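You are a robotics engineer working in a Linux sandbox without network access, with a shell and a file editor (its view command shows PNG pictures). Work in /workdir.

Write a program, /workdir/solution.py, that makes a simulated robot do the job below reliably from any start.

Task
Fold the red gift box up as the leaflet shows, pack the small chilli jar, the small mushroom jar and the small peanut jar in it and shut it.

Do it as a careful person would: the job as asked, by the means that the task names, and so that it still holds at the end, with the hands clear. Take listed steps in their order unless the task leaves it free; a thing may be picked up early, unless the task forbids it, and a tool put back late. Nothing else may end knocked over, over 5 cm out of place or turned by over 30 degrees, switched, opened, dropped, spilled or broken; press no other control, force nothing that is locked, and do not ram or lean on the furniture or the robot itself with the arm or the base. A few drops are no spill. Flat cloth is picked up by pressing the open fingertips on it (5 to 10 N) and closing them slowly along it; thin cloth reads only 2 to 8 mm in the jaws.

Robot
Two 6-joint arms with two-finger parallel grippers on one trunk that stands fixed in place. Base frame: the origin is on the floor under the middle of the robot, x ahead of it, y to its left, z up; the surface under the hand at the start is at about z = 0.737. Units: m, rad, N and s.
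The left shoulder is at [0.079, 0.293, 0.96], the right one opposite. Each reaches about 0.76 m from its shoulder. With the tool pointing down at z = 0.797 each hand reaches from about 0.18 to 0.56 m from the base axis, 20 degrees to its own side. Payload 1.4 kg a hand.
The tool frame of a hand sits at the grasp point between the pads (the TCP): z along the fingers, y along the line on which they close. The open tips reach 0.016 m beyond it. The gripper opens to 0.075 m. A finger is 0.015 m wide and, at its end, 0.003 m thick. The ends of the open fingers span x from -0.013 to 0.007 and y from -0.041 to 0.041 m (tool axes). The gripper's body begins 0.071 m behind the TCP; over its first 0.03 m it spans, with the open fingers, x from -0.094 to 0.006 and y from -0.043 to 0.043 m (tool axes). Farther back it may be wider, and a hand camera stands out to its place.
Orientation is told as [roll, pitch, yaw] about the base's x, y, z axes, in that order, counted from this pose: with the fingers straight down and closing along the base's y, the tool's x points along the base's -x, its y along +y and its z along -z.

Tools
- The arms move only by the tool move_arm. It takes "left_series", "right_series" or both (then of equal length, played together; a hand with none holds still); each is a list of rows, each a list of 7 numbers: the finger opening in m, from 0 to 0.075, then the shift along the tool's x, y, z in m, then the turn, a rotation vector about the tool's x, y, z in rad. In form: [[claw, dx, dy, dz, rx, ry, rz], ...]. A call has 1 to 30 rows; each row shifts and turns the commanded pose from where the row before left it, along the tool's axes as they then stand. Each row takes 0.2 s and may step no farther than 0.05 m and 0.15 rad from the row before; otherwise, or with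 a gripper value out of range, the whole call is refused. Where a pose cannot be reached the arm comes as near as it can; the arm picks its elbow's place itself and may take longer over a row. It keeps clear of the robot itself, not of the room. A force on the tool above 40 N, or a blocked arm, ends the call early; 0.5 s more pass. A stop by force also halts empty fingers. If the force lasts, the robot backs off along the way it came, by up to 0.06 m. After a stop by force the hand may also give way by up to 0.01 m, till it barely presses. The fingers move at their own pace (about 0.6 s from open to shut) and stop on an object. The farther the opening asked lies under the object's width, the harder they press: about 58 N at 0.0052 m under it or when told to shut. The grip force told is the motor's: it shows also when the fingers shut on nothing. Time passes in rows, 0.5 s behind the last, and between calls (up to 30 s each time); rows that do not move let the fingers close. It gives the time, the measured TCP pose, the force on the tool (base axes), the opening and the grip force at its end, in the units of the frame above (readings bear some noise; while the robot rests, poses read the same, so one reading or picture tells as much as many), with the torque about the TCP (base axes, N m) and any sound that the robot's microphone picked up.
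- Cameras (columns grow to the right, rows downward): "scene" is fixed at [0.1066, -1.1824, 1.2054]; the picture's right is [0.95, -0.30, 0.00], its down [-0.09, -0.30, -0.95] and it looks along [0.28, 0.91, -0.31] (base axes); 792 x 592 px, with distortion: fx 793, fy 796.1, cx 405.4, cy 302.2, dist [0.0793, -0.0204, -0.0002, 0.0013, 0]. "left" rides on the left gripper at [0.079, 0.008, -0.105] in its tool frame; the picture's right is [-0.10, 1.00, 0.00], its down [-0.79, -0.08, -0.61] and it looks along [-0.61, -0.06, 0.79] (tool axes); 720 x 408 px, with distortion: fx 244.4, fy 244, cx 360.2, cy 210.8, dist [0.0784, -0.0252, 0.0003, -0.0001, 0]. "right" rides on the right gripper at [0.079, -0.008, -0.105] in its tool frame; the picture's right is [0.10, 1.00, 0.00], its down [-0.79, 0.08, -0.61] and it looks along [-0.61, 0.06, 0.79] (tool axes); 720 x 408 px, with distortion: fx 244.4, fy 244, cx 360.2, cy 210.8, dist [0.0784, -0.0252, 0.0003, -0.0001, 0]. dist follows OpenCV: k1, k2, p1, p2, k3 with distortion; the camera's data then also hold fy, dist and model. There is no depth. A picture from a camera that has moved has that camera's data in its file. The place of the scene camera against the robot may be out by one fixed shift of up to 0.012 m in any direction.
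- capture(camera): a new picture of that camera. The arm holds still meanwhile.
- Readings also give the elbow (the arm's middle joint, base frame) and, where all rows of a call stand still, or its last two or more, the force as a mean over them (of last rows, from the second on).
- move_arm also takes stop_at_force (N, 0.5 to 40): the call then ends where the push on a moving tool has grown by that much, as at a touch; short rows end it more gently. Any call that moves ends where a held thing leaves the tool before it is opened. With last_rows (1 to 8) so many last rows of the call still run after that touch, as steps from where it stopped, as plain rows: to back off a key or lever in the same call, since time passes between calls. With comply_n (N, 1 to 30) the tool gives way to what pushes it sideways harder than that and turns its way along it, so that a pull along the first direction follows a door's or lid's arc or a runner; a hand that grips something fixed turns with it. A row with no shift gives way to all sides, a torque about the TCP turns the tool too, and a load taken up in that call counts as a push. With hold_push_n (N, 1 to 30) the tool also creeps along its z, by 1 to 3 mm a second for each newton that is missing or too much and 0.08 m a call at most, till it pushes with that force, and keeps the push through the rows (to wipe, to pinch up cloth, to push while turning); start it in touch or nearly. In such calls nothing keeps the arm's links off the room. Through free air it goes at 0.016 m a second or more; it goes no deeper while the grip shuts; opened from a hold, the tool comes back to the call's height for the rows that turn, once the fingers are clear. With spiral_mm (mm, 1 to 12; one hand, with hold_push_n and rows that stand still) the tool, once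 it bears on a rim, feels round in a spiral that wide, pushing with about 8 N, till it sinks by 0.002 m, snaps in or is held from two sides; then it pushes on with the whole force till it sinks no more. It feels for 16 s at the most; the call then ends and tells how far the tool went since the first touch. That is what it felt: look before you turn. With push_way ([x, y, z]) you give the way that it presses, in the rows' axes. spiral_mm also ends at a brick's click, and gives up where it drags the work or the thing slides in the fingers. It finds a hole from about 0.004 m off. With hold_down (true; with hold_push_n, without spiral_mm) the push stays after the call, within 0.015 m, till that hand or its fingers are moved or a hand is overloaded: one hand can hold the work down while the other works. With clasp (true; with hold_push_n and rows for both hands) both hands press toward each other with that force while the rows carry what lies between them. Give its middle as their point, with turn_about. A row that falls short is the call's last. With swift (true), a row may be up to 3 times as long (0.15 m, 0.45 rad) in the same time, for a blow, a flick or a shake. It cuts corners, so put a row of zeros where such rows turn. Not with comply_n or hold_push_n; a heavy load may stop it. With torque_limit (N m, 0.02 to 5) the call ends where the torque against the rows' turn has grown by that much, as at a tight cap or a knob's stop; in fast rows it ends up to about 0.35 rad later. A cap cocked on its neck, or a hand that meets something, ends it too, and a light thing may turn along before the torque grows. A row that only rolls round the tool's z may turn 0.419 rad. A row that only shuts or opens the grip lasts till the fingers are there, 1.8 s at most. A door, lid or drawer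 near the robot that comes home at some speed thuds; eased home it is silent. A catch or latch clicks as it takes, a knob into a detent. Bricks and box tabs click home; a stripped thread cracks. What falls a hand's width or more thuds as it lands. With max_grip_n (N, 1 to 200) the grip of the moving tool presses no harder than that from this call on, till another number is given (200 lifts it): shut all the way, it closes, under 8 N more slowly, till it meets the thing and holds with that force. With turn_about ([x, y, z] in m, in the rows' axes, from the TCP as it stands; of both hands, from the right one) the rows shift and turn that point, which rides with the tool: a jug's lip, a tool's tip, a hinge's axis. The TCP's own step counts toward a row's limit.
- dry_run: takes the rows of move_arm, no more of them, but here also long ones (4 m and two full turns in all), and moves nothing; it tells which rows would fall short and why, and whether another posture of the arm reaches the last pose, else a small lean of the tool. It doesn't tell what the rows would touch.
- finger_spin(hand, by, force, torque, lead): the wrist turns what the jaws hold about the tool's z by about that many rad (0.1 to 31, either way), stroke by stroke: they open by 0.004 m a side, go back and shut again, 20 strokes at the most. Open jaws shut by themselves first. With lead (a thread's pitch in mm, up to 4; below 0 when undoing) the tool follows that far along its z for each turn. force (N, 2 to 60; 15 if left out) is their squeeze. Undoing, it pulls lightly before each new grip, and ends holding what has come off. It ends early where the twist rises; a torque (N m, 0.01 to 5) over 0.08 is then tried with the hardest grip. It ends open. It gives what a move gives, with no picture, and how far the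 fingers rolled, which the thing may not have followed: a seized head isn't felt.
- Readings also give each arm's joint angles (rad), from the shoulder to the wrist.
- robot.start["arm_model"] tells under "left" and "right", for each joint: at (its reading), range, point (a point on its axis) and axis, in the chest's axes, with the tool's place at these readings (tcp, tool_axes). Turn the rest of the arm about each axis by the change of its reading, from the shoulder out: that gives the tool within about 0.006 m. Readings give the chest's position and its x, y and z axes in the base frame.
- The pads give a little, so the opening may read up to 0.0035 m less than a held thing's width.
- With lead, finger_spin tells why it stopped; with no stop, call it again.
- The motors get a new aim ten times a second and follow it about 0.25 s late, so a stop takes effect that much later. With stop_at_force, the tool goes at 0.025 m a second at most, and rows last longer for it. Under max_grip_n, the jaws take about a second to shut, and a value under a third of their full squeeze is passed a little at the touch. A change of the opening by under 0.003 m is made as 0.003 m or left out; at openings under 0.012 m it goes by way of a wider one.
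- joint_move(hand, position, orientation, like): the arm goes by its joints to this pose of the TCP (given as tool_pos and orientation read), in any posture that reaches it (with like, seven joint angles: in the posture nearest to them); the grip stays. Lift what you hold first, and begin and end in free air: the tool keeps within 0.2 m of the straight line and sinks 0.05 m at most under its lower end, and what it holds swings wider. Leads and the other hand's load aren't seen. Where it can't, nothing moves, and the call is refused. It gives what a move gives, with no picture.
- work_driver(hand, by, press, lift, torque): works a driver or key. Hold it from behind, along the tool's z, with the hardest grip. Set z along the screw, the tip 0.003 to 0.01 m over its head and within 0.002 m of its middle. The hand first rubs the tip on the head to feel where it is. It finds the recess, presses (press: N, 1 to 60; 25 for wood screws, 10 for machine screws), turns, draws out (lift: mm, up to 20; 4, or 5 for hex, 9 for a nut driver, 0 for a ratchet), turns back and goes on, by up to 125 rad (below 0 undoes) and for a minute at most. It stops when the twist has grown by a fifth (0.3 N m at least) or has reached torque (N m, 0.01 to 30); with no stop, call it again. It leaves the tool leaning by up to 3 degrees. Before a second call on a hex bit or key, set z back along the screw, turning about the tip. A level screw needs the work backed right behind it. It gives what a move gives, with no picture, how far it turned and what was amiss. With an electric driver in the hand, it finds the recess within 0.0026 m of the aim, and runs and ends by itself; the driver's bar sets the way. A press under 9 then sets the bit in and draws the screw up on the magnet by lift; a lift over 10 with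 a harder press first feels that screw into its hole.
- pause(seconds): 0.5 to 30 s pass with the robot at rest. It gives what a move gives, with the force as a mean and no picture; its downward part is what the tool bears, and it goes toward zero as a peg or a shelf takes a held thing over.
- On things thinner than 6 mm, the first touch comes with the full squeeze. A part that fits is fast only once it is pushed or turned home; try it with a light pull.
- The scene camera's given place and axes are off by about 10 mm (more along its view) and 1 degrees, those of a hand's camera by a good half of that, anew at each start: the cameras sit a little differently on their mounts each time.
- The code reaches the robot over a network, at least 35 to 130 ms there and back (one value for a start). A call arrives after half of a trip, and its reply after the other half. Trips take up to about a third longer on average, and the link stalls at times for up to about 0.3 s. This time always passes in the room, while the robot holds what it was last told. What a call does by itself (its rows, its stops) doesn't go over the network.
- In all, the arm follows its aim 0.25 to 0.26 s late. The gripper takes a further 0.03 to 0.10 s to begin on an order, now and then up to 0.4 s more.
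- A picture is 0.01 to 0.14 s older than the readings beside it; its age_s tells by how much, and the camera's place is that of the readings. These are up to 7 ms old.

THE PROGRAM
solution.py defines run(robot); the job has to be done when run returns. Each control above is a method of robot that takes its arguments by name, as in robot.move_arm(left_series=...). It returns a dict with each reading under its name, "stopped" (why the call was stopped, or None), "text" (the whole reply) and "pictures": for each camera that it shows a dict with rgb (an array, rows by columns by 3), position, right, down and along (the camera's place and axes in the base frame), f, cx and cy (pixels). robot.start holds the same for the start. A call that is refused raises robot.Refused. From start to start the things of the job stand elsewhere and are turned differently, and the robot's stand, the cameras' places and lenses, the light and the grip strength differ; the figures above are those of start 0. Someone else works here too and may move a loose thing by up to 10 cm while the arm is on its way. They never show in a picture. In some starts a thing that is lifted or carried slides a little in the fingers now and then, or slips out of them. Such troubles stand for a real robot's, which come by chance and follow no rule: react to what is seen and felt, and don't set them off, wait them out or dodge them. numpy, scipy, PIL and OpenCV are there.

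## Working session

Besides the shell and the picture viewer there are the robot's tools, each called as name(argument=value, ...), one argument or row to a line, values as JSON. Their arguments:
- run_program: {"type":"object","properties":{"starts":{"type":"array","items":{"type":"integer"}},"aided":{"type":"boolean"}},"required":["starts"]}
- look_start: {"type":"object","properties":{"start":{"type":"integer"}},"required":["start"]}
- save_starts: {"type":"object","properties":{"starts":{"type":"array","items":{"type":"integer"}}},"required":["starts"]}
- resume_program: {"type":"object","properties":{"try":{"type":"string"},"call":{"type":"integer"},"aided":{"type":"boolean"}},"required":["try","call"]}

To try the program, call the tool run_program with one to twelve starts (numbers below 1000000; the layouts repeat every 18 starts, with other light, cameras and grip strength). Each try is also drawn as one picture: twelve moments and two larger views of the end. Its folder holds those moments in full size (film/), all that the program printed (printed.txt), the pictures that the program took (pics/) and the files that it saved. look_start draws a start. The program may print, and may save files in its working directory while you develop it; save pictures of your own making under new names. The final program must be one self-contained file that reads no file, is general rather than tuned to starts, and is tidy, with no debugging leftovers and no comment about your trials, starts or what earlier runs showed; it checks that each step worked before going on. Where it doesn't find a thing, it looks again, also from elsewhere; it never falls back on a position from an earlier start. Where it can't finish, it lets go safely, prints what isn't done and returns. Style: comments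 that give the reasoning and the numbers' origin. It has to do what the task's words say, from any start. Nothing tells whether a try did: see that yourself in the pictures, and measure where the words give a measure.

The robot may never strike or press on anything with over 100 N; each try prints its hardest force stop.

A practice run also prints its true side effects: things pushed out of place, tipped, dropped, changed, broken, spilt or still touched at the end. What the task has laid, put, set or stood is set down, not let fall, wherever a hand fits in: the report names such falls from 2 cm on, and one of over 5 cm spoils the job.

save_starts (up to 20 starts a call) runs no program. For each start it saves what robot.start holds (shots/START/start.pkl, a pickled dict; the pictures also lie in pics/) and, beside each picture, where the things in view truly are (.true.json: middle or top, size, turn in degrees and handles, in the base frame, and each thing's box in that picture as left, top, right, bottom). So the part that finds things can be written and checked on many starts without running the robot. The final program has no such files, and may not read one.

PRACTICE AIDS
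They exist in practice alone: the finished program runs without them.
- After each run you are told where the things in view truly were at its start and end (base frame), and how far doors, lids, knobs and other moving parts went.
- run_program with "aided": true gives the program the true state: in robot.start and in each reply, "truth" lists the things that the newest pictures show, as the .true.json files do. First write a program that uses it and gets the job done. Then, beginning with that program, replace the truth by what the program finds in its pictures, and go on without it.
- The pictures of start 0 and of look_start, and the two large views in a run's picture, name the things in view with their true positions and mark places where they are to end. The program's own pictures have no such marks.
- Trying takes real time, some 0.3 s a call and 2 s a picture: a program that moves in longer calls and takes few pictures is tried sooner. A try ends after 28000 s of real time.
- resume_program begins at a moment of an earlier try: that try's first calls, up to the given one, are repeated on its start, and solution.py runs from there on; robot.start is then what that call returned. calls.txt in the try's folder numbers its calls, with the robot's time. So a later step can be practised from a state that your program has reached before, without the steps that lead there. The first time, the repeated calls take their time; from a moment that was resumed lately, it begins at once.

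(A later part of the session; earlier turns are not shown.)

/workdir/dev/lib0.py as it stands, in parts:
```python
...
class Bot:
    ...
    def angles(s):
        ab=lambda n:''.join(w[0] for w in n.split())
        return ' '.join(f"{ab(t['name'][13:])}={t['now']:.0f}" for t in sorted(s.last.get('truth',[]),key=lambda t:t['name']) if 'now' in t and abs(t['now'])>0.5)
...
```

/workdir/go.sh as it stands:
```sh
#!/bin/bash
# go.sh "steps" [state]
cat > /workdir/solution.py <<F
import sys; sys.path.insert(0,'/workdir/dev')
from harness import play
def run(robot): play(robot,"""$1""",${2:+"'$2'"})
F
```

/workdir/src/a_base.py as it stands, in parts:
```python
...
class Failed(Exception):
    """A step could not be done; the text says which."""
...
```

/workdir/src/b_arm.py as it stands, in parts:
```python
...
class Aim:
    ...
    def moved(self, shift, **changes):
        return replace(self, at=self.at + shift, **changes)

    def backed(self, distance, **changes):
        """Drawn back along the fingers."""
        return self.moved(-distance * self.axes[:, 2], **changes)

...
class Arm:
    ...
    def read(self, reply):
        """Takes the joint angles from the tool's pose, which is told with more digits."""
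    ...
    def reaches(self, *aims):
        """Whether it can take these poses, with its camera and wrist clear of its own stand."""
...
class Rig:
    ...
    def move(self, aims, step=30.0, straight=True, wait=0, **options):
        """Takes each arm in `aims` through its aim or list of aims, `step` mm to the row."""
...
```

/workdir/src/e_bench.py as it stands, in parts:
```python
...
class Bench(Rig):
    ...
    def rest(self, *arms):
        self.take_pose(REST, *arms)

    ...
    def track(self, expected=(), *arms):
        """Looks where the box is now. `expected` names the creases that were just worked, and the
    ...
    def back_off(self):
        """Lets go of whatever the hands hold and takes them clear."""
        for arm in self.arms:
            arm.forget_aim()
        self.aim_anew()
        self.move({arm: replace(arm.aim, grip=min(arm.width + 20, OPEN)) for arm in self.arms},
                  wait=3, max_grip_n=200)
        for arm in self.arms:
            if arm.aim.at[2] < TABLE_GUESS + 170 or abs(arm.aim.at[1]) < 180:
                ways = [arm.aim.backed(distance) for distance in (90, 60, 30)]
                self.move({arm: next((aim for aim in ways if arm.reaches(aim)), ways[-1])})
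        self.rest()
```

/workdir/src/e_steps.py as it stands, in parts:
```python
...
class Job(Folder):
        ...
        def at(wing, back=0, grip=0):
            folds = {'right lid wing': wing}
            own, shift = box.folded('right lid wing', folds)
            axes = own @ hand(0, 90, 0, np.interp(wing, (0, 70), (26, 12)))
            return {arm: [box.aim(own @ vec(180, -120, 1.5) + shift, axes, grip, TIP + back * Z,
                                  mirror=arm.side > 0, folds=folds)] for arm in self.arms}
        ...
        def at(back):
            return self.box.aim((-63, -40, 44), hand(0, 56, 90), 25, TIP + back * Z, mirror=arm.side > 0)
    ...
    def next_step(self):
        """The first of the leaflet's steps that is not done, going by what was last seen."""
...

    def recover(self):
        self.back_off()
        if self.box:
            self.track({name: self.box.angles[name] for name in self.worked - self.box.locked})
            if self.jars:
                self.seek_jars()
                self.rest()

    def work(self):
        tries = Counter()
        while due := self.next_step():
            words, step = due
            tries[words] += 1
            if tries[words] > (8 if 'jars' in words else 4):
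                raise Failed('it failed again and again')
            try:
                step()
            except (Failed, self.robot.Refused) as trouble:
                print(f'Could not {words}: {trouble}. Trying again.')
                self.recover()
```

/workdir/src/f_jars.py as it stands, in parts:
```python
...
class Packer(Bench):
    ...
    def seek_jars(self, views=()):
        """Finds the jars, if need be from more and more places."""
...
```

```bash
cd /workdir && cat dev/harness.py && cat chk.sh dev/lg.sh && ls dev runs | tr '\n' ' '
```

```text
SNAP={}; LOUD=['$^']; OPT=dict(fix=True,stop=None,fails=2)
import re,sys,pickle,time,traceback,os; sys.path[:0]=['/workdir/src','/workdir/dev']
from e_steps import *
import common,x
np.set_printoptions(suppress=True,precision=1,linewidth=200)
def ab(n): return ''.join(w[0] for w in n.split())
def log(*o,loud=False):
    print(*o,file=open('log.txt','a'))
    if loud: print(*o)
fm=lambda v,d=0:','.join(f'{x:.{d}f}' for x in v)
class Stop(Exception): pass
class Spy:
    """wraps the robot: counts calls, keeps truth, saves pictures"""
    def __init__(s,r): s.r=r; s.start=r.start; s.n=0; s.T={}; s.new={}; s.upd(r.start); s.job=None; s.tag=''; s.t=0
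    def upd(s,r):
        s.new={t['name'].replace('tuck ',''):dict(t,n=s.n) for t in r.get('truth',[])} or s.new; s.T.update(s.new)
    def __getattr__(s,k):
        f=getattr(s.r,k)
        if k=='Refused': return f
        def g(**kw):
            try: r=f(**kw)
            except s.r.Refused as e: log('    ## refused',k,e); raise
            s.n+=1; s.upd(r)
            if 'time_s' in r: s.t=r['time_s']
            for l in r['text'].split('\n'):
                if re.search('sound|heard|click|thud',l): log('    ##',l[:100])
            if r.get('stopped'): log('    ##',s.n,k,r.get('time_s'),r.get('stopped')[:110])
            if k=='capture':
                c=kw['camera']; j=s.job; a=getattr(j,c,None)
                pickle.dump(dict(pic=r['pictures'][c],T=s.T,cam=c,arm=a,box=j.box),open(f'c{s.n:03d}_{c}_{s.tag}.pkl','wb'))
            return r
        return g
class Dev(Job):
    def snap(s,*cs):
        for c in cs: s.robot.capture(camera=c)
    def loud(s,r): LOUD[0]=r
    def opt(s,**k): OPT.update(k)
    def snapat(s,**k): SNAP.update(k)
    def rawbox(s,since=None):
        T={k:v for k,v in s.robot.T.items() if v.get('n',0)>=(s.robot.n if since is None else since) and (k=='red gift box' or k[13:] in('back wall','front wall','left outer wall','right outer wall'))}
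        if 'red gift box' not in T: return None
        x,y,th,z=common.boxpose(T)
        if len(T)<3: th=np.radians(T['red gift box']['yaw']+90)
        return Box(x*1e3,y*1e3,z*1e3,np.degrees(th))
    def mine(s,p): return s.gauge[1].world(s.gauge[0].own(p))
    def truebox(s,since=None):
        t=s.rawbox(since)
        return t and hasattr(s,'gauge') and Box(*s.mine(t.origin),t.yaw+s.gauge[1].yaw-s.gauge[0].yaw)
    def survey(s,p):
        v=super().survey(p); t=s.rawbox(s.robot.n-1)
        if t: s.gauge=(t,deepcopy(s.box)); log('gauge',s.box.origin-t.origin,round(s.box.yaw-t.yaw,1))
        return v
    def seek_jars(s,*a):
        super().seek_jars(*a); s.jarerr()
    def jarerr(s):
        if hasattr(s,'gauge'): log('jars',*[f"{n[0]}({fm(p[:2])})e({fm((p-s.mine(np.array(s.robot.T[f'small {n} jar']['centre'])*1e3))[:2])})" for n,p in s.jars.items()])
    def track(s,expected=(),*arms):
        n0=s.robot.n; b0=deepcopy(s.box); b0.angles.update(expected); t0=time.process_time(); bad=''
        if len(arms)==1 and s.robot.T: s.look(s.other(arms[0]))
        try: super().track(expected,*arms)
        except Failed:
            bad='LOST'
            if not (s.robot.T and OPT['fix']): raise
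        finally:
            t=s.truebox(n0+1)
            if t:
                for n in PANELS:
                    v=s.robot.T.get('red gift box '+n,{}); t.angles[n]=v['now'] if v.get('n',0)>n0 else None
            pickle.dump(dict(n=range(n0+1,s.robot.n+1),box=b0,loose=list(expected),arms=[a.name for a in arms or s.arms],true=t,got=s.box,tag=s.robot.tag),open(f't{s.robot.n:03d}.pkl','wb'))
        b=s.box; o=[f'{s.robot.n} track{bad} ({fm([*b.origin[:2],b.yaw])})']
        if t:
            e=np.r_[(b.origin-t.origin)[:2],b.yaw-t.yaw]; o.append(f'e({fm(e,1)})')
            if OPT['fix'] and (bad or np.abs(e*(1,1,2)).max()>3.5): b.origin[:2]=t.origin[:2]; b.yaw=t.yaw; o.append('FIX')
        for n in PANELS:
            tr=t.angles[n] if t else None
            if n not in b.locked and (b.angles[n] or tr and abs(tr)>5):
                o.append(f'{ab(n)}={b.angles[n]:.0f}'+('' if tr is None else f'/{tr:.0f}'))
                if tr is not None and OPT['fix'] and abs(b.angles[n]-tr)>4: b.angles[n]=tr; o[-1]+='!'
        log(*o,'%.1fs'%(time.process_time()-t0))
        return np.linalg.norm(b.origin-b0.origin)
    def note(s,tag,full=False):
        if not s.box: return
        o=[f'{s.robot.n} {tag}']; last=s.__dict__.setdefault('_l',{})
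        for a in s.arms:
            if last.get(a.name) is not a.aim and not tag.startswith('==') or tag.startswith('fail'): o.append(f'{a.name[0].upper()}e({fm((a.where()-a.aim.at)@s.box.axes)})F({fm(a.force()@s.box.axes)})')
            last[a.name]=a.aim
        for n in PANELS:
            v=s.robot.T.get('red gift box '+n,{}).get('now',0)
            if abs(v-last.get(n,0))>1.5 or (full and abs(v-last.get(n+'!',0))>1.5):
                o.append(f'{ab(n)}={v:.0f}'); last[n]=v
                if full: last[n+'!']=v
        t=s.truebox()
        if t:
            d=np.r_[s.box.own(t.origin),t.yaw-s.box.yaw,s.robot.T['red gift box']['tilt']]
            if np.abs(d-last.get('box',0)).max()>1.5: o.append(f'box({fm(d)})'); last['box']=d
        log(*o,loud=re.match(LOUD[0],tag) or tag.startswith('fail'))
        for k,cs in SNAP.items():
            if re.match(k,tag): s.snap(*cs.split())
    def save(s,tag):
        s.saved=s.robot.n,s.robot.T
        for v in [v for r in s.rounds for v,_ in r]+s.overview: v.__dict__.pop('colours',0)
        pickle.dump({k:v for k,v in s.__dict__.items() if k!='robot'},open(f's{s.robot.n}.pkl','wb')); s.note(f'== {tag} t={time.time()-T0[0]:.0f}/{s.robot.t:.0f}',True)
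    def next_step(s):
        d=super().next_step(); s.save(d and d[0])
        if not d: log('DONE',s.robot.n,round(time.time()-T0[0]),loud=True); return d
        s.robot.tag=d[0].replace(' the ',' ').replace(' ','-')
        if OPT['stop'] and re.search(OPT['stop'],d[0]): raise Stop(d[0])
        return d
    def recover(s):
        e=sys.exc_info(); s.note('fail '+str(e[1])[:150]+' '+' '.join(f'{f.name}:{f.lineno}' for f in traceback.extract_tb(e[2])[1:5]),True); s.snap('scene'); OPT['fails']-=1
        if OPT['fails']<0: raise Stop('fails')
        super().recover()
T0=[0]
def play(robot,steps,state=None):
    spy=Spy(robot); T0[0]=time.time()
    if state: j=Dev.__new__(Dev); j.__dict__=pickle.load(open('/workdir/runs/'+state,'rb')); spy.n,T=j.saved; spy.T={**T,**spy.T}; j.robot=spy
    else: j=Dev(spy)
    spy.job=j
    try:
        for st in steps.split():
            spy.tag=st.split('(')[0]; eval(('x.'+st+'(j)' if st[0]=='x' else 'j.'+st+('' if '(' in st else '()')),{'j':j,'L':j.left,'R':j.right,**globals()})
            if not st.startswith(('snap','loud','opt','work')): j.save('after '+st)
    except Stop as e: log('stopped before',e,spy.n,round(time.time()-T0[0]),loud=True)
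    except Exception: log(repr(sys.exc_info()[1])[:400],[(f.name,f.lineno) for f in traceback.extract_tb(sys.exc_info()[2])][2:],loud=True); j.note('fail',True); j.snap('scene')
#!/bin/bash
python3 /workdir/dev/off.py "$@" | sed -E 's/ [LR]:[lr](fe|be|ow|wt|iw)\/f[-+0-9]*=-?[0-9]+//g' | grep -E '=|FAIL'
#!/bin/bash
# lg.sh RUN from to [exclude-regex]
awk -v a=$2 -v b=$3 '{n=$1+0; if(n>0) c=n; if(c>=a&&c<=b) print}' /workdir/runs/$1*/log.txt | grep -Ev "${4:-^$}" | cut -c1-${5:-150}
dev: __pycache__ chk.py common.py fit0.py fit1.py fit2.py fit3.py fit4.py fit5.py geo.py harness.py kin.py lg.sh lib0.py off.py sheet.py t.py t2.py t_cal.py t_ev.py t_j2.py t_j3.py t_j4.py t_jar.py t_lay.py t_sh.py t_trk.py v.py x.py  runs: 002_start12 003_start15 004_start12 005_start12 006_start12 007_start12 008_start12 009_start12 010_start15 011_start15 012_start12 013_start12 014_start12 015_start12 016_start12 017_start12 018_start12 018_start15 018_start6 018_start8 019_start12 020_start12 021_start12 022_start12 023_start12 024_start12 025_start12 026_start12 027_start12 028_start12 029_start12 030_start12 031_start12 032_start12 033_start12 034_start12 035_start12 036_start12 037_start12 038_start12 039_start12 040_start12 041_start12 042_start12 043_start12 044_start12 045_start12 046_start12 047_start12 048_start12 049_start12 050_start12 051_start12 052_start12 053_start12 054_start12 055_start12 056_start12 057_start12 058_start12 059_start12 060_start12 061_start12 062_start12 063_start12 064_start12 065_start12 066_start12 067_start12 068_start12 069_start12 070_start12 071_start12 072_start12 073_start12 074_start12 075_start12 076_start12 077_start12 078_start0 078_start12 078_start5 079_start0 079_start12 079_start5 080_start0 080_start2 080_start5 
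```

```bash
cd /workdir && python3 - <<'E'
import re
p='src/e_bench.py'; s=open(p).read()
old=s[s.index("        for arm in self.arms:\n            if arm.aim.at[2] < TABLE_GUESS + 170"):]
new='''        for arm in self.arms:
            if arm.aim.at[2] < TABLE_GUESS + 170 or abs(arm.aim.at[1]) < 180:
                ways = [arm.aim.backed(distance) for distance in (90, 60, 30)]
                away = next((aim for aim in ways if arm.reaches(aim)), ways[-1])
                above = away.moved(max(TABLE_GUESS + 120 - away.at[2], 0) * Z)
                self.move({arm: [away] + [above] * arm.reaches(above)})
        self.rest()
'''
s=s.replace(old,new); open(p,'w').write(s)
p='src/e_steps.py'; s=open(p).read()
old=s[s.index("    def recover(self):"):]
new='''    def recover(self):
        self.back_off()
        if self.box:
            self.track({name: self.box.angles[name] for name in self.worked - self.box.locked})
            if self.jars and (len(self.rounds) < 2 or 'front wall' in self.box.locked):
                self.seek_jars()
                self.rest()
        self.upset = False

    def work(self):
        tries = Counter()
        while due := self.next_step():
            words, step = due
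            tries[words] += 1
            if tries[words] > (8 if 'jars' in words else 4):
                raise Failed('it failed again and again')
            try:
                step()
            except (Failed, self.robot.Refused) as trouble:
                print(f'Could not {words}: {trouble}. Trying again.')
                for attempt in range(3):
                    try:
                        self.recover()
                        break
                    except (Failed, self.robot.Refused):
                        if attempt == 2:
                            raise
'''
s=s.replace(old,new.replace("        self.upset = False\n","")); open(p,'w').write(s)
E
./go.sh "opt(fails=1) work"; cat solution.py
```

```text
import sys; sys.path.insert(0,'/workdir/dev')
from harness import play
def run(robot): play(robot,"""opt(fails=1) work""",)
```

run_program(
  starts=[10,1,17,3],
  aided=true,
)

```text
start 10: the program ran to its end; ended at 581 s after 436 calls; force stops 0; side effects: giftbox left front ear is still touched; giftbox left back ear is still touched; giftbox right side is still touched; giftbox right inner is still touched; giftbox right roll is still touched; picture: runs/081_start10/film.png
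truly, at the start (base frame, m): red gift box middle [0.465, 0.118, 0.746], turned -120.0 degrees; small chilli jar middle [0.67, 0.375, 0.764], turned -90.0 degrees; red gift box inside top [0.469, 0.115, 0.747], turned -120.0 degrees; small mushroom jar middle [0.54, 0.442, 0.764], turned -132.0 degrees; small peanut jar middle [0.468, -0.259, 0.764], turned -10.0 degrees; red gift box right inner wall middle [0.36, -0.061, 0.746], turned to 0.0 degrees (shut 90.0, open 0.0); red gift box right wall top middle [0.378, -0.031, 0.746], turned to 0.0 degrees (shut 90.0, open 0.0); red gift box right front ear middle [0.321, 0.055, 0.746], turned to -0.0 degrees (shut 90.0, open 0.0); red gift box right outer wall middle [0.397, 0.0, 0.746], turned to 0.0 degrees (shut 90.0, open 0.0); red gift box right back ear middle [0.481, -0.039, 0.746], turned to 0.0 degrees (shut 90.0, open 0.0); red gift box front wall middle [0.385, 0.165, 0.746], turned to 0.0 degrees (shut 90.0, open 0.0); red gift box right lid wing middle [0.568, -0.078, 0.746], turned to 0.0 degrees (shut 90.0, open 0.0); red gift box back wall middle [0.547, 0.07, 0.746], turned to -0.0 degrees (shut 90.0, open 0.0); red gift box left front ear middle [0.45, 0.274, 0.746], turned to -0.0 degrees (shut 90.0, open 0.0); red gift box lid middle [0.626, 0.023, 0.746], turned to -0.0 degrees (shut 90.0, open 0.0); red gift box left outer wall middle [0.534, 0.235, 0.746], turned to 0.0 degrees (shut 90.0, open 0.0)
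truly, at the end (base frame, m): red gift box middle [0.381, -0.003, 0.747], turned -91.0 degrees; small chilli jar middle [0.67, 0.375, 0.764], turned -90.0 degrees; small mushroom jar middle [0.54, 0.442, 0.764], turned -132.0 degrees; small peanut jar middle [0.552, -0.344, 0.764], turned -21.0 degrees; red gift box right outer wall middle [0.378, -0.107, 0.78], turned to 90.3 degrees (shut 90.0, open 0.0); red gift box left back ear middle [0.419, 0.096, 0.782], turned to 90.2 degrees (shut 90.0, open 0.0); red gift box right back ear middle [0.416, -0.104, 0.782], turned to 89.9 degrees (shut 90.0, open 0.0); red gift box right wall top middle [0.378, -0.103, 0.813], turned to 73.2 degrees (shut 90.0, open 0.0); red gift box right front ear middle [0.341, -0.103, 0.781], turned to 89.9 degrees (shut 90.0, open 0.0); red gift box left outer wall middle [0.383, 0.132, 0.747], turned to 0.4 degrees (shut 90.0, open 0.0); red gift box left front ear middle [0.344, 0.097, 0.781], turned to 89.6 degrees (shut 90.0, open 0.0); red gift box left wall top middle [0.383, 0.168, 0.748], turned to 0.0 degrees (shut 90.0, open 0.0); red gift box left inner wall middle [0.384, 0.204, 0.748], turned to 0.2 degrees (shut 90.0, open 0.0); red gift box back wall middle [0.445, -0.004, 0.781], turned to 83.5 degrees (shut 90.0, open 0.0); red gift box right lid wing middle [0.45, -0.121, 0.874], turned to 4.7 degrees (shut 90.0, open 0.0); red gift box left lid wing middle [0.456, 0.112, 0.873], turned to 0.0 degrees (shut 90.0, open 0.0)
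truly, parts that move: red gift box right inner wall turns from 90 (shut) to 0 (open) degrees: 0 at the start, 0 to 109.1 on the way, 107 at the end; red gift box right wall top turns from 90 (shut) to 0 (open) degrees: 0 at the start, -0.6 to 87.4 on the way, 73.2 at the end; red gift box right front ear turns from 90 (shut) to 0 (open) degrees: -0 at the start, -2.9 to 171.9 on the way, 89.9 at the end; red gift box right outer wall turns from 90 (shut) to 0 (open) degrees: 0 at the start, -7 to 90.4 on the way, 90.3 at the end; red gift box right back ear turns from 90 (shut) to 0 (open) degrees: 0 at the start, 0 to 172 on the way, 89.9 at the end; red gift box front wall turns from 90 (shut) to 0 (open) degrees: 0 at the start, 0 to 137.1 on the way, 86.6 at the end; red gift box right lid wing turns from 90 (shut) to 0 (open) degrees: 0 at the start, -4 to 7.7 on the way, 4.7 at the end; red gift box back wall turns from 90 (shut) to 0 (open) degrees: -0 at the start, -0 to 130.1 on the way, 83.5 at the end
Could not lay the blank straight: the flat box was not found. Trying again.
Could not fold the right wall: the tabs of the right wall did not click home. Trying again.
435 fail the tabs of the right wall did not click home right_side:320 fold_side:302 Le(1,-2,-0)F(-2,1,-14) Re(-4,0,5)F(4,1,-21) fw=87 bw=84 rfe=90 rbe=90 row=90 rwt=73 riw=107
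stopped before fails 436 854

start 1: the program ran to its end; ended at 469 s after 333 calls; force stops 0; side effects: none; picture: runs/081_start1/film.png
truly, at the start (base frame, m): red gift box middle [0.379, 0.052, 0.749], turned -111.0 degrees; small chilli jar middle [0.373, 0.349, 0.767], turned 21.0 degrees; red gift box inside top [0.383, 0.051, 0.751], turned -111.0 degrees; small mushroom jar middle [0.726, 0.118, 0.767], turned -60.0 degrees; small peanut jar middle [0.432, -0.334, 0.767], turned 82.0 degrees; red gift box right wall top middle [0.316, -0.108, 0.749], turned to 0.0 degrees (shut 90.0, open 0.0); red gift box right outer wall middle [0.329, -0.074, 0.749], turned to 0.0 degrees (shut 90.0, open 0.0); red gift box right inner wall middle [0.303, -0.14, 0.749], turned to 0.0 degrees (shut 90.0, open 0.0); red gift box front wall middle [0.292, 0.087, 0.749], turned to 0.0 degrees (shut 90.0, open 0.0); red gift box left front ear middle [0.34, 0.205, 0.749], turned to -0.0 degrees (shut 90.0, open 0.0); red gift box right front ear middle [0.246, -0.032, 0.749], turned to -0.0 degrees (shut 90.0, open 0.0); red gift box right back ear middle [0.419, -0.1, 0.749], turned to 0.0 degrees (shut 90.0, open 0.0); red gift box left outer wall middle [0.429, 0.179, 0.749], turned to 0.0 degrees (shut 90.0, open 0.0); red gift box left wall top middle [0.442, 0.212, 0.749], turned to 0.0 degrees (shut 90.0, open 0.0); red gift box left inner wall middle [0.455, 0.245, 0.749], turned to 0.0 degrees (shut 90.0, open 0.0); red gift box back wall middle [0.467, 0.018, 0.749], turned to -0.0 degrees (shut 90.0, open 0.0)
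truly, at the end (base frame, m): red gift box middle [0.357, -0.003, 0.749], turned -91.0 degrees; small chilli jar middle [0.381, 0.399, 0.767], turned 30.0 degrees; red gift box inside top [0.361, -0.003, 0.751], turned -91.0 degrees; small mushroom jar middle [0.607, 0.182, 0.767], turned -57.0 degrees; small peanut jar middle [0.374, -0.407, 0.767], turned 69.0 degrees; red gift box left front ear middle [0.306, 0.099, 0.79], turned to 87.8 degrees (shut 90.0, open 0.0); red gift box right back ear middle [0.402, -0.104, 0.789], turned to 88.9 degrees (shut 90.0, open 0.0); red gift box left outer wall middle [0.359, 0.133, 0.75], turned to 0.2 degrees (shut 90.0, open 0.0); red gift box right outer wall middle [0.354, -0.139, 0.75], turned to 0.0 degrees (shut 90.0, open 0.0); red gift box right front ear middle [0.303, -0.103, 0.79], turned to 88.4 degrees (shut 90.0, open 0.0); red gift box left back ear middle [0.405, 0.097, 0.789], turned to 88.9 degrees (shut 90.0, open 0.0); red gift box left wall top middle [0.359, 0.169, 0.75], turned to 0.1 degrees (shut 90.0, open 0.0); red gift box right wall top middle [0.354, -0.175, 0.75], turned to 0.2 degrees (shut 90.0, open 0.0); red gift box right lid wing middle [0.461, -0.121, 0.867], turned to 1.3 degrees (shut 90.0, open 0.0); red gift box front wall middle [0.28, -0.002, 0.778], turned to 62.1 degrees (shut 90.0, open 0.0); red gift box back wall middle [0.43, -0.004, 0.78], turned to 68.8 degrees (shut 90.0, open 0.0)
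truly, parts that move: red gift box right wall top turns from 90 (shut) to 0 (open) degrees: 0 at the start, -0.1 to 1.3 on the way, 0.2 at the end; red gift box right outer wall turns from 90 (shut) to 0 (open) degrees: 0 at the start, -7.9 to 3.3 on the way, 0 at the end; red gift box right inner wall turns from 90 (shut) to 0 (open) degrees: 0 at the start, 0 to 2.5 on the way, 1.2 at the end; red gift box front wall turns from 90 (shut) to 0 (open) degrees: 0 at the start, 0 to 137.3 on the way, 62.1 at the end; red gift box left front ear turns from 90 (shut) to 0 (open) degrees: -0 at the start, -3.8 to 172 on the way, 87.8 at the end; red gift box right front ear turns from 90 (shut) to 0 (open) degrees: -0 at the start, -0 to 171.9 on the way, 88.4 at the end; red gift box right back ear turns from 90 (shut) to 0 (open) degrees: 0 at the start, -1.7 to 172 on the way, 88.9 at the end; red gift box left outer wall turns from 90 (shut) to 0 (open) degrees: 0 at the start, 0 to 4.6 on the way, 0.2 at the end
Could not fold the right wall: a move ended early: left hand out of reach, approached as far as the arm can: row 3 (row 3: the arm would meet the robot's body; short by 0.023 m and 0.087 rad). Trying again.
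327 fail a move ended early: left hand out of reach, approached as far as the arm can: row 3 (row 3: the arm would meet the robot's body; short by 0.023 m and  right_side:319 draw_front:226 move:247 play:279 Le(2,-2,1)F(2,-1,-14) Re(1,-0,0)F(-2,-1,3) fw=62 bw=84 box(0,1,0,-1,0)
332 fail a move ended early: left hand out of reach, approached as far as the arm can: row 3 (row 3: the arm would meet the robot's body; short by 0.023 m and  right_side:319 draw_front:226 move:247 play:279 Le(17,-1,-12)F(-21,2,24) Re(0,-1,-0)F(-1,-0,1) bw=69
stopped before fails 333 644

start 17: the program ran to its end; ended at 489 s after 337 calls; force stops 0; side effects: giftbox right back ear is still touched; giftbox left front ear is still touched; picture: runs/081_start17/film.png
truly, at the start (base frame, m): red gift box middle [0.252, -0.152, 0.746], turned -94.0 degrees; small chilli jar middle [0.243, 0.198, 0.764], turned 48.0 degrees; red gift box inside top [0.256, -0.153, 0.748], turned -94.0 degrees; small mushroom jar middle [0.437, 0.044, 0.764], turned 142.0 degrees; small peanut jar middle [0.316, -0.466, 0.764], turned -3.0 degrees; red gift box left wall top middle [0.264, 0.019, 0.746], turned to 0.0 degrees (shut 90.0, open 0.0); red gift box left outer wall middle [0.262, -0.017, 0.746], turned to 0.0 degrees (shut 90.0, open 0.0); red gift box left inner wall middle [0.267, 0.054, 0.746], turned to 0.0 degrees (shut 90.0, open 0.0); red gift box right back ear middle [0.335, -0.286, 0.746], turned to 0.0 degrees (shut 90.0, open 0.0); red gift box left back ear middle [0.354, -0.032, 0.746], turned to 0.0 degrees (shut 90.0, open 0.0); red gift box right lid wing middle [0.43, -0.282, 0.746], turned to 0.0 degrees (shut 90.0, open 0.0); red gift box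 left front ear middle [0.169, -0.018, 0.746], turned to -0.0 degrees (shut 90.0, open 0.0); red gift box right inner wall middle [0.237, -0.359, 0.746], turned to 0.0 degrees (shut 90.0, open 0.0); red gift box right wall top middle [0.239, -0.324, 0.746], turned to 0.0 degrees (shut 90.0, open 0.0); red gift box right outer wall middle [0.242, -0.288, 0.746], turned to 0.0 degrees (shut 90.0, open 0.0); red gift box back wall middle [0.346, -0.159, 0.746], turned to -0.0 degrees (shut 90.0, open 0.0)
truly, at the end (base frame, m): red gift box middle [0.354, -0.004, 0.748], turned -91.0 degrees; small chilli jar middle [0.383, 0.398, 0.764], turned 152.0 degrees; red gift box inside top [0.358, -0.004, 0.749], turned -91.0 degrees; small mushroom jar middle [0.602, 0.176, 0.764], turned 163.0 degrees; small peanut jar middle [0.316, -0.466, 0.764], turned -3.0 degrees; red gift box right back ear middle [0.387, -0.105, 0.782], turned to 88.8 degrees (shut 90.0, open 0.0); red gift box left front ear middle [0.303, 0.098, 0.787], turned to 88.1 degrees (shut 90.0, open 0.0); red gift box left outer wall middle [0.357, 0.132, 0.748], turned to 0.5 degrees (shut 90.0, open 0.0); red gift box left back ear middle [0.392, 0.096, 0.782], turned to 88.9 degrees (shut 90.0, open 0.0); red gift box right outer wall middle [0.351, -0.14, 0.748], turned to 0.0 degrees (shut 90.0, open 0.0); red gift box right front ear middle [0.299, -0.104, 0.787], turned to 88.2 degrees (shut 90.0, open 0.0); red gift box left wall top middle [0.358, 0.168, 0.748], turned to -0.3 degrees (shut 90.0, open 0.0); red gift box right lid wing middle [0.418, -0.121, 0.875], turned to 1.3 degrees (shut 90.0, open 0.0); red gift box right wall top middle [0.351, -0.176, 0.748], turned to 0.7 degrees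 (shut 90.0, open 0.0); red gift box back wall middle [0.417, -0.005, 0.782], turned to 85.9 degrees (shut 90.0, open 0.0); red gift box front wall middle [0.276, -0.002, 0.774], turned to 61.1 degrees (shut 90.0, open 0.0)
truly, parts that move: red gift box left wall top turns from 90 (shut) to 0 (open) degrees: 0 at the start, -0.3 to 4.8 on the way, -0.3 at the end; red gift box left outer wall turns from 90 (shut) to 0 (open) degrees: 0 at the start, 0 to 4.5 on the way, 0.5 at the end; red gift box left inner wall turns from 90 (shut) to 0 (open) degrees: 0 at the start, 0 to 4.8 on the way, 0.2 at the end; red gift box right back ear turns from 90 (shut) to 0 (open) degrees: 0 at the start, -1 to 172 on the way, 88.8 at the end; red gift box left back ear turns from 90 (shut) to 0 (open) degrees: 0 at the start, -4.4 to 172 on the way, 88.9 at the end; red gift box right lid wing turns from 90 (shut) to 0 (open) degrees: 0 at the start, 0 to 3.7 on the way, 1.3 at the end; red gift box left front ear turns from 90 (shut) to 0 (open) degrees: -0 at the start, -4 to 172 on the way, 88.1 at the end; red gift box right inner wall turns from 90 (shut) to 0 (open) degrees: 0 at the start, 0 to 2.3 on the way, 1.1 at the end
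Could not crease the back wall: a move ended early: stopped in row 9 (right hand): the arm was blocked; the commanded pose is now the measured one. Trying again.
160 fail a move ended early: stopped in row 9 (right hand): the arm was blocked; the commanded pose is now the measured one flip_back:107 fly:304 move:247 play:279 Le(6,-9,9)F(1,-1,-32) Re(-1,-4,5)F(1,1,0) bw=30 box(1,-1,0,-0,0)
Could not fold the right wall: a move ended early: left hand out of reach, approached as far as the arm can: row 3 (row 3: the arm would meet the robot's body; short by 0.018 m and 0.07 rad). Trying again.
336 fail a move ended early: left hand out of reach, approached as far as the arm can: row 3 (row 3: the arm would meet the robot's body; short by 0.018 m and  right_side:319 draw_front:226 move:247 play:279 Le(1,-0,1)F(1,-0,-12) Re(-0,0,0)F(2,1,-2) bw=86 box(0,1,0,0,2)
stopped before fails 337 683

start 3: the program ran to its end; ended at 918 s after 657 calls; force stops 0; side effects: none; picture: runs/081_start3/film.png
truly, at the start (base frame, m): red gift box middle [0.286, 0.086, 0.742], turned -112.0 degrees; small chilli jar middle [0.468, 0.379, 0.76], turned -60.0 degrees; red gift box inside top [0.289, 0.084, 0.743], turned -112.0 degrees; small mushroom jar middle [0.48, 0.288, 0.76], turned 101.0 degrees; small peanut jar middle [0.29, -0.356, 0.76], turned -115.0 degrees; red gift box right outer wall middle [0.234, -0.04, 0.742], turned to 0.0 degrees (shut 90.0, open 0.0); red gift box right back ear middle [0.322, -0.067, 0.742], turned to 0.0 degrees (shut 90.0, open 0.0); red gift box right wall top middle [0.22, -0.073, 0.742], turned to 0.0 degrees (shut 90.0, open 0.0); red gift box right inner wall middle [0.206, -0.105, 0.742], turned to 0.0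 degrees (shut 90.0, open 0.0); red gift box right front ear middle [0.151, 0.004, 0.742], turned to -0.0 degrees (shut 90.0, open 0.0); red gift box back wall middle [0.373, 0.05, 0.742], turned to -0.0 degrees (shut 90.0, open 0.0); red gift box right lid wing middle [0.414, -0.093, 0.742], turned to 0.0 degrees (shut 90.0, open 0.0); red gift box front wall middle [0.199, 0.122, 0.742], turned to 0.0 degrees (shut 90.0, open 0.0); red gift box lid middle [0.458, 0.015, 0.742], turned to -0.0 degrees (shut 90.0, open 0.0); red gift box left back ear middle [0.42, 0.168, 0.742], turned to 0.0 degrees (shut 90.0, open 0.0); red gift box left outer wall middle [0.338, 0.212, 0.742], turned to 0.0 degrees (shut 90.0, open 0.0)
truly, at the end (base frame, m): red gift box middle [0.399, -0.007, 0.742], turned -87.0 degrees; red gift box right wall top middle [0.405, -0.107, 0.807], turned to 89.8 degrees (shut 90.0, open 0.0); red gift box left wall top middle [0.394, 0.093, 0.807], turned to 89.3 degrees (shut 90.0, open 0.0); red gift box right outer wall middle [0.405, -0.11, 0.774], turned to 89.6 degrees (shut 90.0, open 0.0); red gift box right lid wing middle [0.405, -0.098, 0.78], turned to 91.8 degrees (shut 90.0, open 0.0); red gift box right inner wall middle [0.405, -0.103, 0.775], turned to 89.6 degrees (shut 90.0, open 0.0); red gift box left outer wall middle [0.393, 0.097, 0.774], turned to 89.6 degrees (shut 90.0, open 0.0); red gift box left lid wing middle [0.395, 0.085, 0.78], turned to 91.0 degrees (shut 90.0, open 0.0); red gift box left inner wall middle [0.394, 0.089, 0.775], turned to 90.1 degrees (shut 90.0, open 0.0); red gift box lid middle [0.4, -0.007, 0.804], turned to 91.0 degrees (shut 90.0, open 0.0); red gift box front wall middle [0.337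, -0.01, 0.774], turned to 89.2 degrees (shut 90.0, open 0.0); red gift box tuck flap middle [0.34, -0.01, 0.773], turned to 88.6 degrees (shut 90.0, open 0.0); red gift box back wall middle [0.46, -0.003, 0.774], turned to 91.2 degrees (shut 90.0, open 0.0)
truly, parts that move: red gift box right outer wall turns from 90 (shut) to 0 (open) degrees: 0 at the start, -7.1 to 90.4 on the way, 89.6 at the end; red gift box right back ear turns from 90 (shut) to 0 (open) degrees: 0 at the start, -1.1 to 171.9 on the way, 89.6 at the end; red gift box right wall top turns from 90 (shut) to 0 (open) degrees: 0 at the start, -0.2 to 93.4 on the way, 89.8 at the end; red gift box right inner wall turns from 90 (shut) to 0 (open) degrees: 0 at the start, 0 to 110.9 on the way, 89.6 at the end; red gift box right front ear turns from 90 (shut) to 0 (open) degrees: -0 at the start, -0 to 171.8 on the way, 89.5 at the end; red gift box back wall turns from 90 (shut) to 0 (open) degrees: -0 at the start, -0.1 to 135.6 on the way, 91.2 at the end; red gift box right lid wing turns from 90 (shut) to 0 (open) degrees: 0 at the start, 0 to 172 on the way, 91.8 at the end; red gift box front wall turns from 90 (shut) to 0 (open) degrees: 0 at the start, 0 to 137.8 on the way, 89.2 at the end
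Could not pack the jars: the chilli jar is no longer where it was. Trying again.
479 fail the chilli jar is no longer where it was pack:126 pick:65 Le(-1,-5,-1)F(0,1,-0) Re(0,2,0)F(0,-1,1)
DONE 657 1474
```

View /workdir/runs/081_start3/film.png

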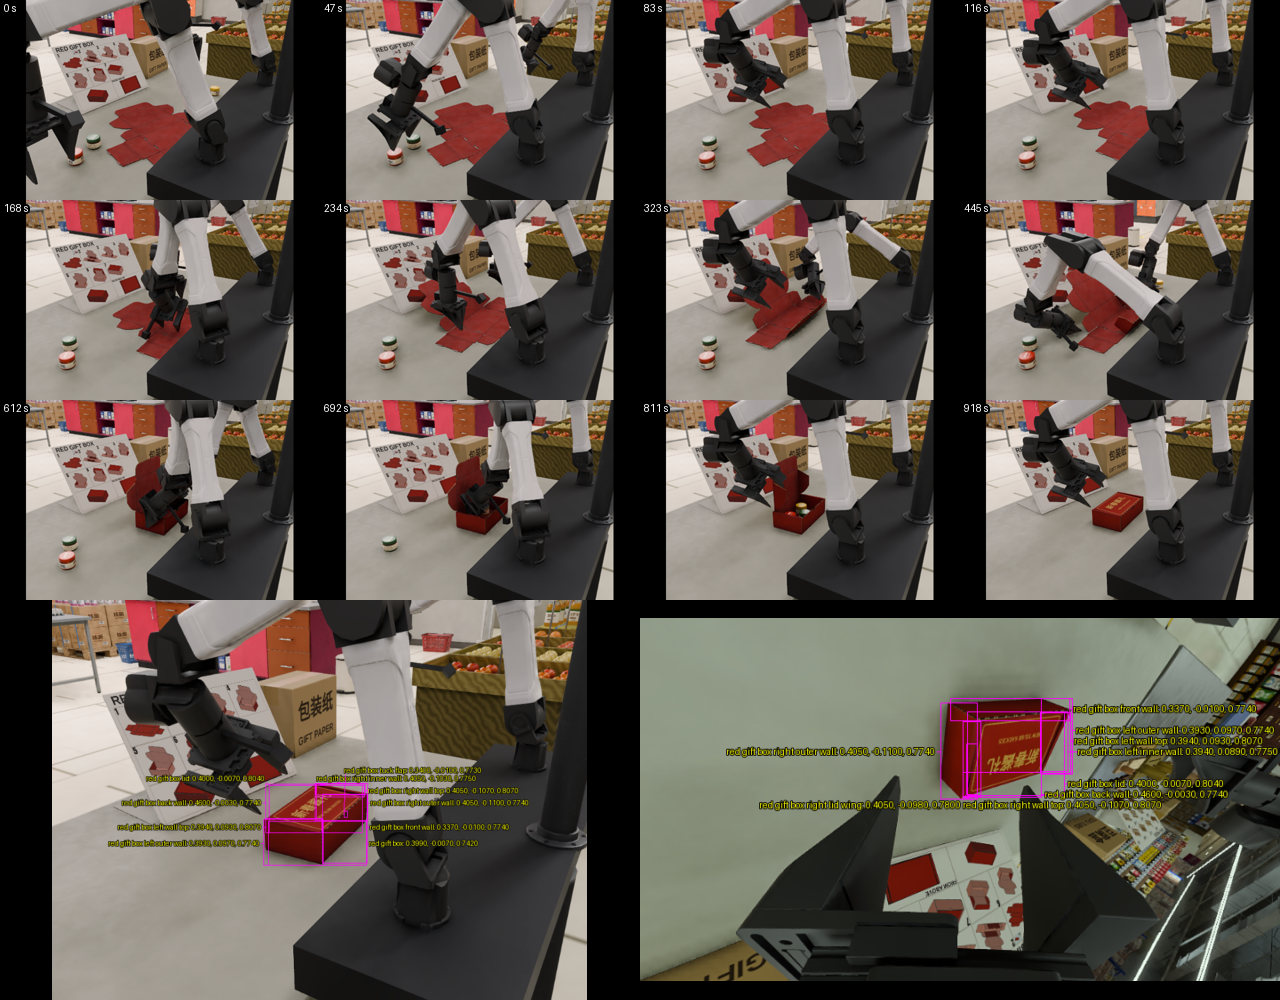

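```bash
cd /workdir; grep -E 'track|==|fail|##' runs/081_start3/log.txt | cut -c1-170
```

```text
15 == move the jars aside t=35/13
29 == move the jars aside t=62/43
43 == move the jars aside t=80/62
60 == lay the blank straight t=99/81
64 track (279,89,-23) e(-0.1,2.4,-0.5) 0.5s
75 track (265,13,-5) e(-1.4,-0.1,-0.1) 0.4s
78 track (266,13,-5) e(-0.6,-0.7,-0.4) 0.4s
90 track (266,6,-3) e(-1.6,-0.3,-0.3) 0.4s
93 track (268,6,-3) e(0.2,-0.1,-0.5) 0.5s
103 track (270,3,-2) e(-1.4,-0.7,-0.3) 0.4s
118 == raise the back wall t=179/143
136 track (271,3,-2) e(-1.0,0.2,-0.0) rbe=27/27 0.3s
157 track (271,7,-1) e(-1.7,0.5,-0.1) bw=32 rbe=26/27 0.7s
157 == crease the back wall t=265/203 bw=32 rbe=27 box(2,-0,0,0,0)
172 track (357,1,-2) e(-1.2,0.1,0.0) bw=29 rbe=25/27 0.7s
185 track (366,1,-0) e(-0.6,0.4,0.2) bw=29 rbe=25/27 0.5s
203 track (364,-1,-1) e(-0.9,0.3,0.1) bw=66 rbe=11/11 0.6s
203 == fold the front wall t=340/265 bw=135 l=6 rbe=11 box(1,-0,0,-0,0)
215 track (413,0,-1) e(0.3,0.1,0.0) bw=61 rbe=9/11 0.5s
230 track (413,1,-1) e(0.3,1.2,-0.5) bw=61/62 rfe=26/28 rbe=9 0.4s
246 track (407,3,0) e(-1.7,0.7,0.1) fw=59/58 bw=61/61 rfe=48/47 rbe=8/11 0.5s
273 track (360,4,1) e(-0.9,1.2,-0.0) fw=66 bw=60 rfe=8/8 rbe=8/11 0.9s
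273 == fold the right ears in t=511/367 fw=67 bw=61 l=0 lfe=-0 rfe=8 box(1,-1,0,0,0)
304 track (361,2,1) e(-0.9,0.1,0.2) fw=63 bw=48 rfe=87/88 rbe=91/88 1.0s
304 == fold the left ears in t=569/414 fw=63 bw=49 rfe=88 rbe=88
335 track (360,3,1) e(-2.0,-0.5,0.3) fw=61 bw=46 lfe=86/88 lbe=88/89 rfe=87/88 rbe=88/88 1.0s
335 == fold the right wall t=628/466 fw=61 bw=39 lfe=88 lbe=89
352 track (360,3,1) e(-1.4,-1.6,0.5) fw=61/61 bw=84/85 lfe=89 lbe=90 rfe=87/88 rbe=88/89 0.5s
369 track (362,7,-0) e(0.7,1.8,-0.6) fw=86/86 bw=85/85 lfe=89/90 lbe=91/90 rfe=89 rbe=89/88 0.6s
384 track (362,8,0) e(0.7,1.7,-0.3) fw=86/86 bw=85/85 lfe=89/90 lbe=90/90 rfe=89 rbe=88 rwt=19 0.4s
    ## heard: click, click
407 track (361,6,2) e(-1.1,-1.7,0.1) fw=89/87 bw=86/86 lfe=91/88 lbe=91/89 0.4s
407 == fold the left wall t=801/555 fw=87 bw=86 lfe=88 row=90 rwt=90 riw=90 box(1,2,0,-0,0)
422 track (360,5,2) e(-2.1,-3.3,0.1) fw=90/87 bw=86/87 lfe=91 lbe=91 lwt=16 0.5s
    ## 435 move_arm 595.3 stopped in row 7 (left hand): the held thing left the tool; the commanded pose is now the measured one
    ## heard: click, click
452 track (368,8,1) e(0.9,2.5,-0.0) fw=89/89 bw=89/89 0.3s
458 track (370,6,1) e(0.2,0.5,-0.4) 0.3s
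458 == pack the jars t=958/625 fw=89 bw=89 low=90 lwt=89 liw=90 box(-0,-1,0,0,0)
476 track (368,2,2) e(0.8,0.3,0.0) 0.3s
476 == pack the jars t=988/651
479 fail the chilli jar is no longer where it was pack:126 pick:65 Le(-1,-5,-1)F(0,1,-0) Re(0,2,0)F(0,-1,1)
487 track (369,1,2) e(1.2,-0.8,0.1) l=0 0.4s
494 == pack the jars t=1014/672
513 track (367,5,2) e(0.9,0.0,0.3) l=-0/0 0.4s
513 == pack the jars t=1047/698
531 track (368,5,2) e(1.3,0.0,0.1) l=0/0 0.4s
531 == bend the wings t=1077/723
542 track (378,6,2) e(0.6,0.9,0.2) l=3/1 llw=49/47 rlw=52/49 0.8s
542 == fold the left wing in t=1127/747 l=1 llw=47 rlw=49 box(-1,-1,0,-0,0)
549 track (379,5,3) e(0.6,0.0,1.0) l=4/1 llw=49/47 rlw=53/49! 0.3s
563 track (378,7,2) e(-0.3,1.8,-0.1) l=2/-0 rlw=41/49! 0.6s
563 == fold the right wing in t=1195/777 l=-0 llw=91
570 track (379,8,2) e(1.1,2.4,-0.6) l=1/-0 rlw=41 0.3s
584 track (380,7,2) e(1.4,1.0,0.3) l=1/-1 0.4s
584 == fold the flap t=1267/811 rlw=92
591 track (379,6,2) e(1.1,0.6,-0.0) l=1/-1 0.2s
607 track (379,6,2) e(1.2,-0.1,-0.0) l=-4/-5 f=47/50 0.5s
607 == shut the lid t=1360/852 bw=89 l=-5 f=50
613 track (379,6,2) e(1.0,-0.2,-0.2) l=45/42 f=80/81 0.3s
632 track (389,-8,2) e(1.4,-0.5,0.0) l=26/25 f=64/65 0.6s
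632 == shut the lid t=1422/886 bw=89 l=25 f=65 box(-1,1,0,-0,0)
638 track (389,-10,2) e(1.4,-2.2,-0.1) l=41/41 f=86/84 0.3s
657 track (394,-9,3) e(1.2,-0.9,-0.3) l=89/91 f=86/89 0.5s
657 == None t=1474/918 bw=91 l=91 f=89 box(-1,1,0,0,0)
```

```bash
cd /workdir && dev/lg.sh 081_start3 607 657; echo; grep -E 'track|==|fail|##|survey' runs/081_start10/log.txt | cut -c1-150
```

```text
607 track (379,6,2) e(1.2,-0.1,-0.0) l=-4/-5 f=47/50 0.5s
607 == shut the lid t=1360/852 bw=89 l=-5 f=50
611 tuck Re(8,-1,5)F(1,1,-5) bw=91 l=42 f=82
613 track (379,6,2) e(1.0,-0.2,-0.2) l=45/42 f=80/81 0.3s
622 tuck Le(3,1,3)F(-0,-0,-14) Re(1,-5,-1)F(5,2,-2) l=57 f=111 box(2,0,0,0,0)
623 tuck Re(13,3,4)F(4,1,-3) l=52 f=123
624 tuck Re(25,11,10)F(2,0,-2) l=41 f=127
625 tuck Re(26,13,16)F(0,-0,-3) l=44
626 tuck Re(14,-1,5)F(-1,0,-7) l=29 f=112
627 tuck Re(19,3,23)F(0,2,-14) l=31 f=122
628 tuck Re(16,4,21)F(1,2,-21)
632 track (389,-8,2) e(1.4,-0.5,0.0) l=26/25 f=64/65 0.6s
632 == shut the lid t=1422/886 bw=89 l=25 f=65 box(-1,1,0,-0,0)
636 tuck Re(3,0,2)F(1,0,-3) l=41 f=84
638 track (389,-10,2) e(1.4,-2.2,-0.1) l=41/41 f=86/84 0.3s
647 tuck Le(-1,-2,2)F(0,0,-14) Re(2,0,1)F(1,-0,-2) l=51 f=107 box(2,2,0,-0,0)
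648 tuck Re(4,0,5)F(1,-0,-3) l=55
649 tuck Re(7,1,5)F(1,0,-4) l=60 f=114
650 tuck Re(7,2,7)F(1,1,-6) l=66 f=116
651 tuck Re(3,0,-4)F(-1,-0,-6) bw=91 l=72 f=102
652 tuck Re(-0,1,-1)F(0,-0,-8) l=91 f=89
653 tuck Re(-1,3,-1)F(0,-0,-16)
657 track (394,-9,3) e(1.2,-0.9,-0.3) l=89/91 f=86/89 0.5s
657 == None t=1474/918 bw=91 l=91 f=89 box(-1,1,0,0,0)
DONE 657 1474

15 survey 10 1.6 Le(-19,11,-2)F(0,0,-1) Re(-14,-9,-2)F(0,0,0)
15 == move the jars aside t=34/12
29 == lay the blank straight t=57/39
33 trackLOST (448,124,-30) e(-0.0,0.1,-0.0) FIX 2.7s
52 track (314,24,-7) e(-1.5,-1.2,-0.3) 0.5s
55 track (315,26,-7) e(-0.2,1.0,-0.0) 0.4s
68 track (300,6,-1) e(-2.8,-0.1,0.0) 0.4s
83 survey 10 7.6 Le(1,0,0)F(-0,-0,-0) Re(3,1,-0)F(-0,-1,0) box(-1,0,-0,-0,0)
98 survey 10 9.0 Le(-1,-1,-1)F(0,0,1) Re(2,-0,3)F(-0,1,-2)
113 survey 10 8.1 Le(-0,-1,-1)F(-0,0,0) Re(-1,-0,4)F(0,1,-2)
133 survey 10 1.6 Le(-1,3,-1)F(0,-0,1) Re(-2,-1,-1)F(0,0,0) box(1,-0,-0,-0,0)
133 == raise the back wall t=207/144
136 track (303,5,-1) e(0.6,-0.7,0.0) 0.4s
148 track (276,-2,1) e(-2.7,-0.5,-0.6) 0.4s
166 track (276,0,1) e(-2.6,1.2,-0.3) rbe=27/27 0.3s
187 track (276,0,1) e(-1.6,1.0,-0.1) bw=31 rbe=26/27 0.7s
187 == crease the back wall t=309/222 bw=31 rbe=27 box(2,-1,0,0,0)
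199 track (363,-1,0) e(-0.2,-1.0,-0.2) bw=28 rbe=27/27 0.6s
218 track (360,-1,-0) e(-1.4,0.2,-0.4) bw=26 rbe=26/27 1.0s
218 == crease the back wall t=360/267 bw=26 box(1,-0,0,0,0)
236 track (337,-4,-5) e(-0.9,-0.6,0.1) bw=60 rbe=16/15 0.9s
236 == fold the front wall t=396/296 bw=125 l=1 low=0 rbe=15 row=0 rlw=5 box(1,1,0,-0,0)
252 track (413,-1,-1) e(1.3,-0.7,-0.5) bw=55 rbe=16/15 0.5s
267 track (413,0,-1) e(0.6,0.4,-0.5) bw=54/55 rfe=26/28 rbe=15 0.4s
283 track (404,3,1) e(-0.9,-1.5,-0.4) fw=59/58 bw=55/55 rfe=48/46 rbe=14/15 0.5s
307 track (360,-2,-0) e(-0.4,-0.6,-0.1) fw=68 bw=54 rfe=9/9 rbe=14/15 0.8s
307 == fold the right ears in t=568/397 fw=69 bw=54 lfe=-2 rfe=9 rwt=1 box(0,1,0,0,0)
338 track (360,-0,-0) e(-0.7,1.0,-0.1) fw=62 bw=42 rfe=85/88 rbe=87/88 0.9s
338 == fold the left ears in t=628/448 fw=63 bw=42 rfe=88 rbe=88 box(1,-1,0,0,0)
369 track (360,-2,-0) e(-1.4,-1.9,-0.3) fw=61 bw=41 lfe=87/88 lbe=87/89 rfe=87/88 rbe=88/88 1.0s
369 == fold the right wall t=686/498 fw=61 bw=36 lfe=88 lbe=89 box(1,2,0,0,0)
382 track (361,-3,-1) e(-0.6,-2.8,-0.4) fw=60/61 bw=84/84 lfe=90 lbe=84 rfe=85/87 rbe=90/90 0.5s
400 track (361,1,-2) e(0.5,0.3,-0.7) fw=87/86 bw=85/84 lfe=88/90 lbe=83/90! rfe=88 rbe=90/88 0.6s
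415 track (361,4,-1) e(0.4,1.9,-0.4) fw=88/86 bw=85/84 lfe=87/90 lbe=90/90 rfe=88 rbe=90 rwt=21 0.5s
    ## 428 move_arm 572.4 stopped in row 7 (right hand): the held thing left the tool; the commanded pose is now the measured one
435 fail the tabs of the right wall did not click home right_side:320 fold_side:302 Le(1,-2,-0)F(-2,1,-14) Re(-4,0,5)F(4,1,-21) fw=87 bw=84 rfe=90 rbe
stopped before fails 436 854
```

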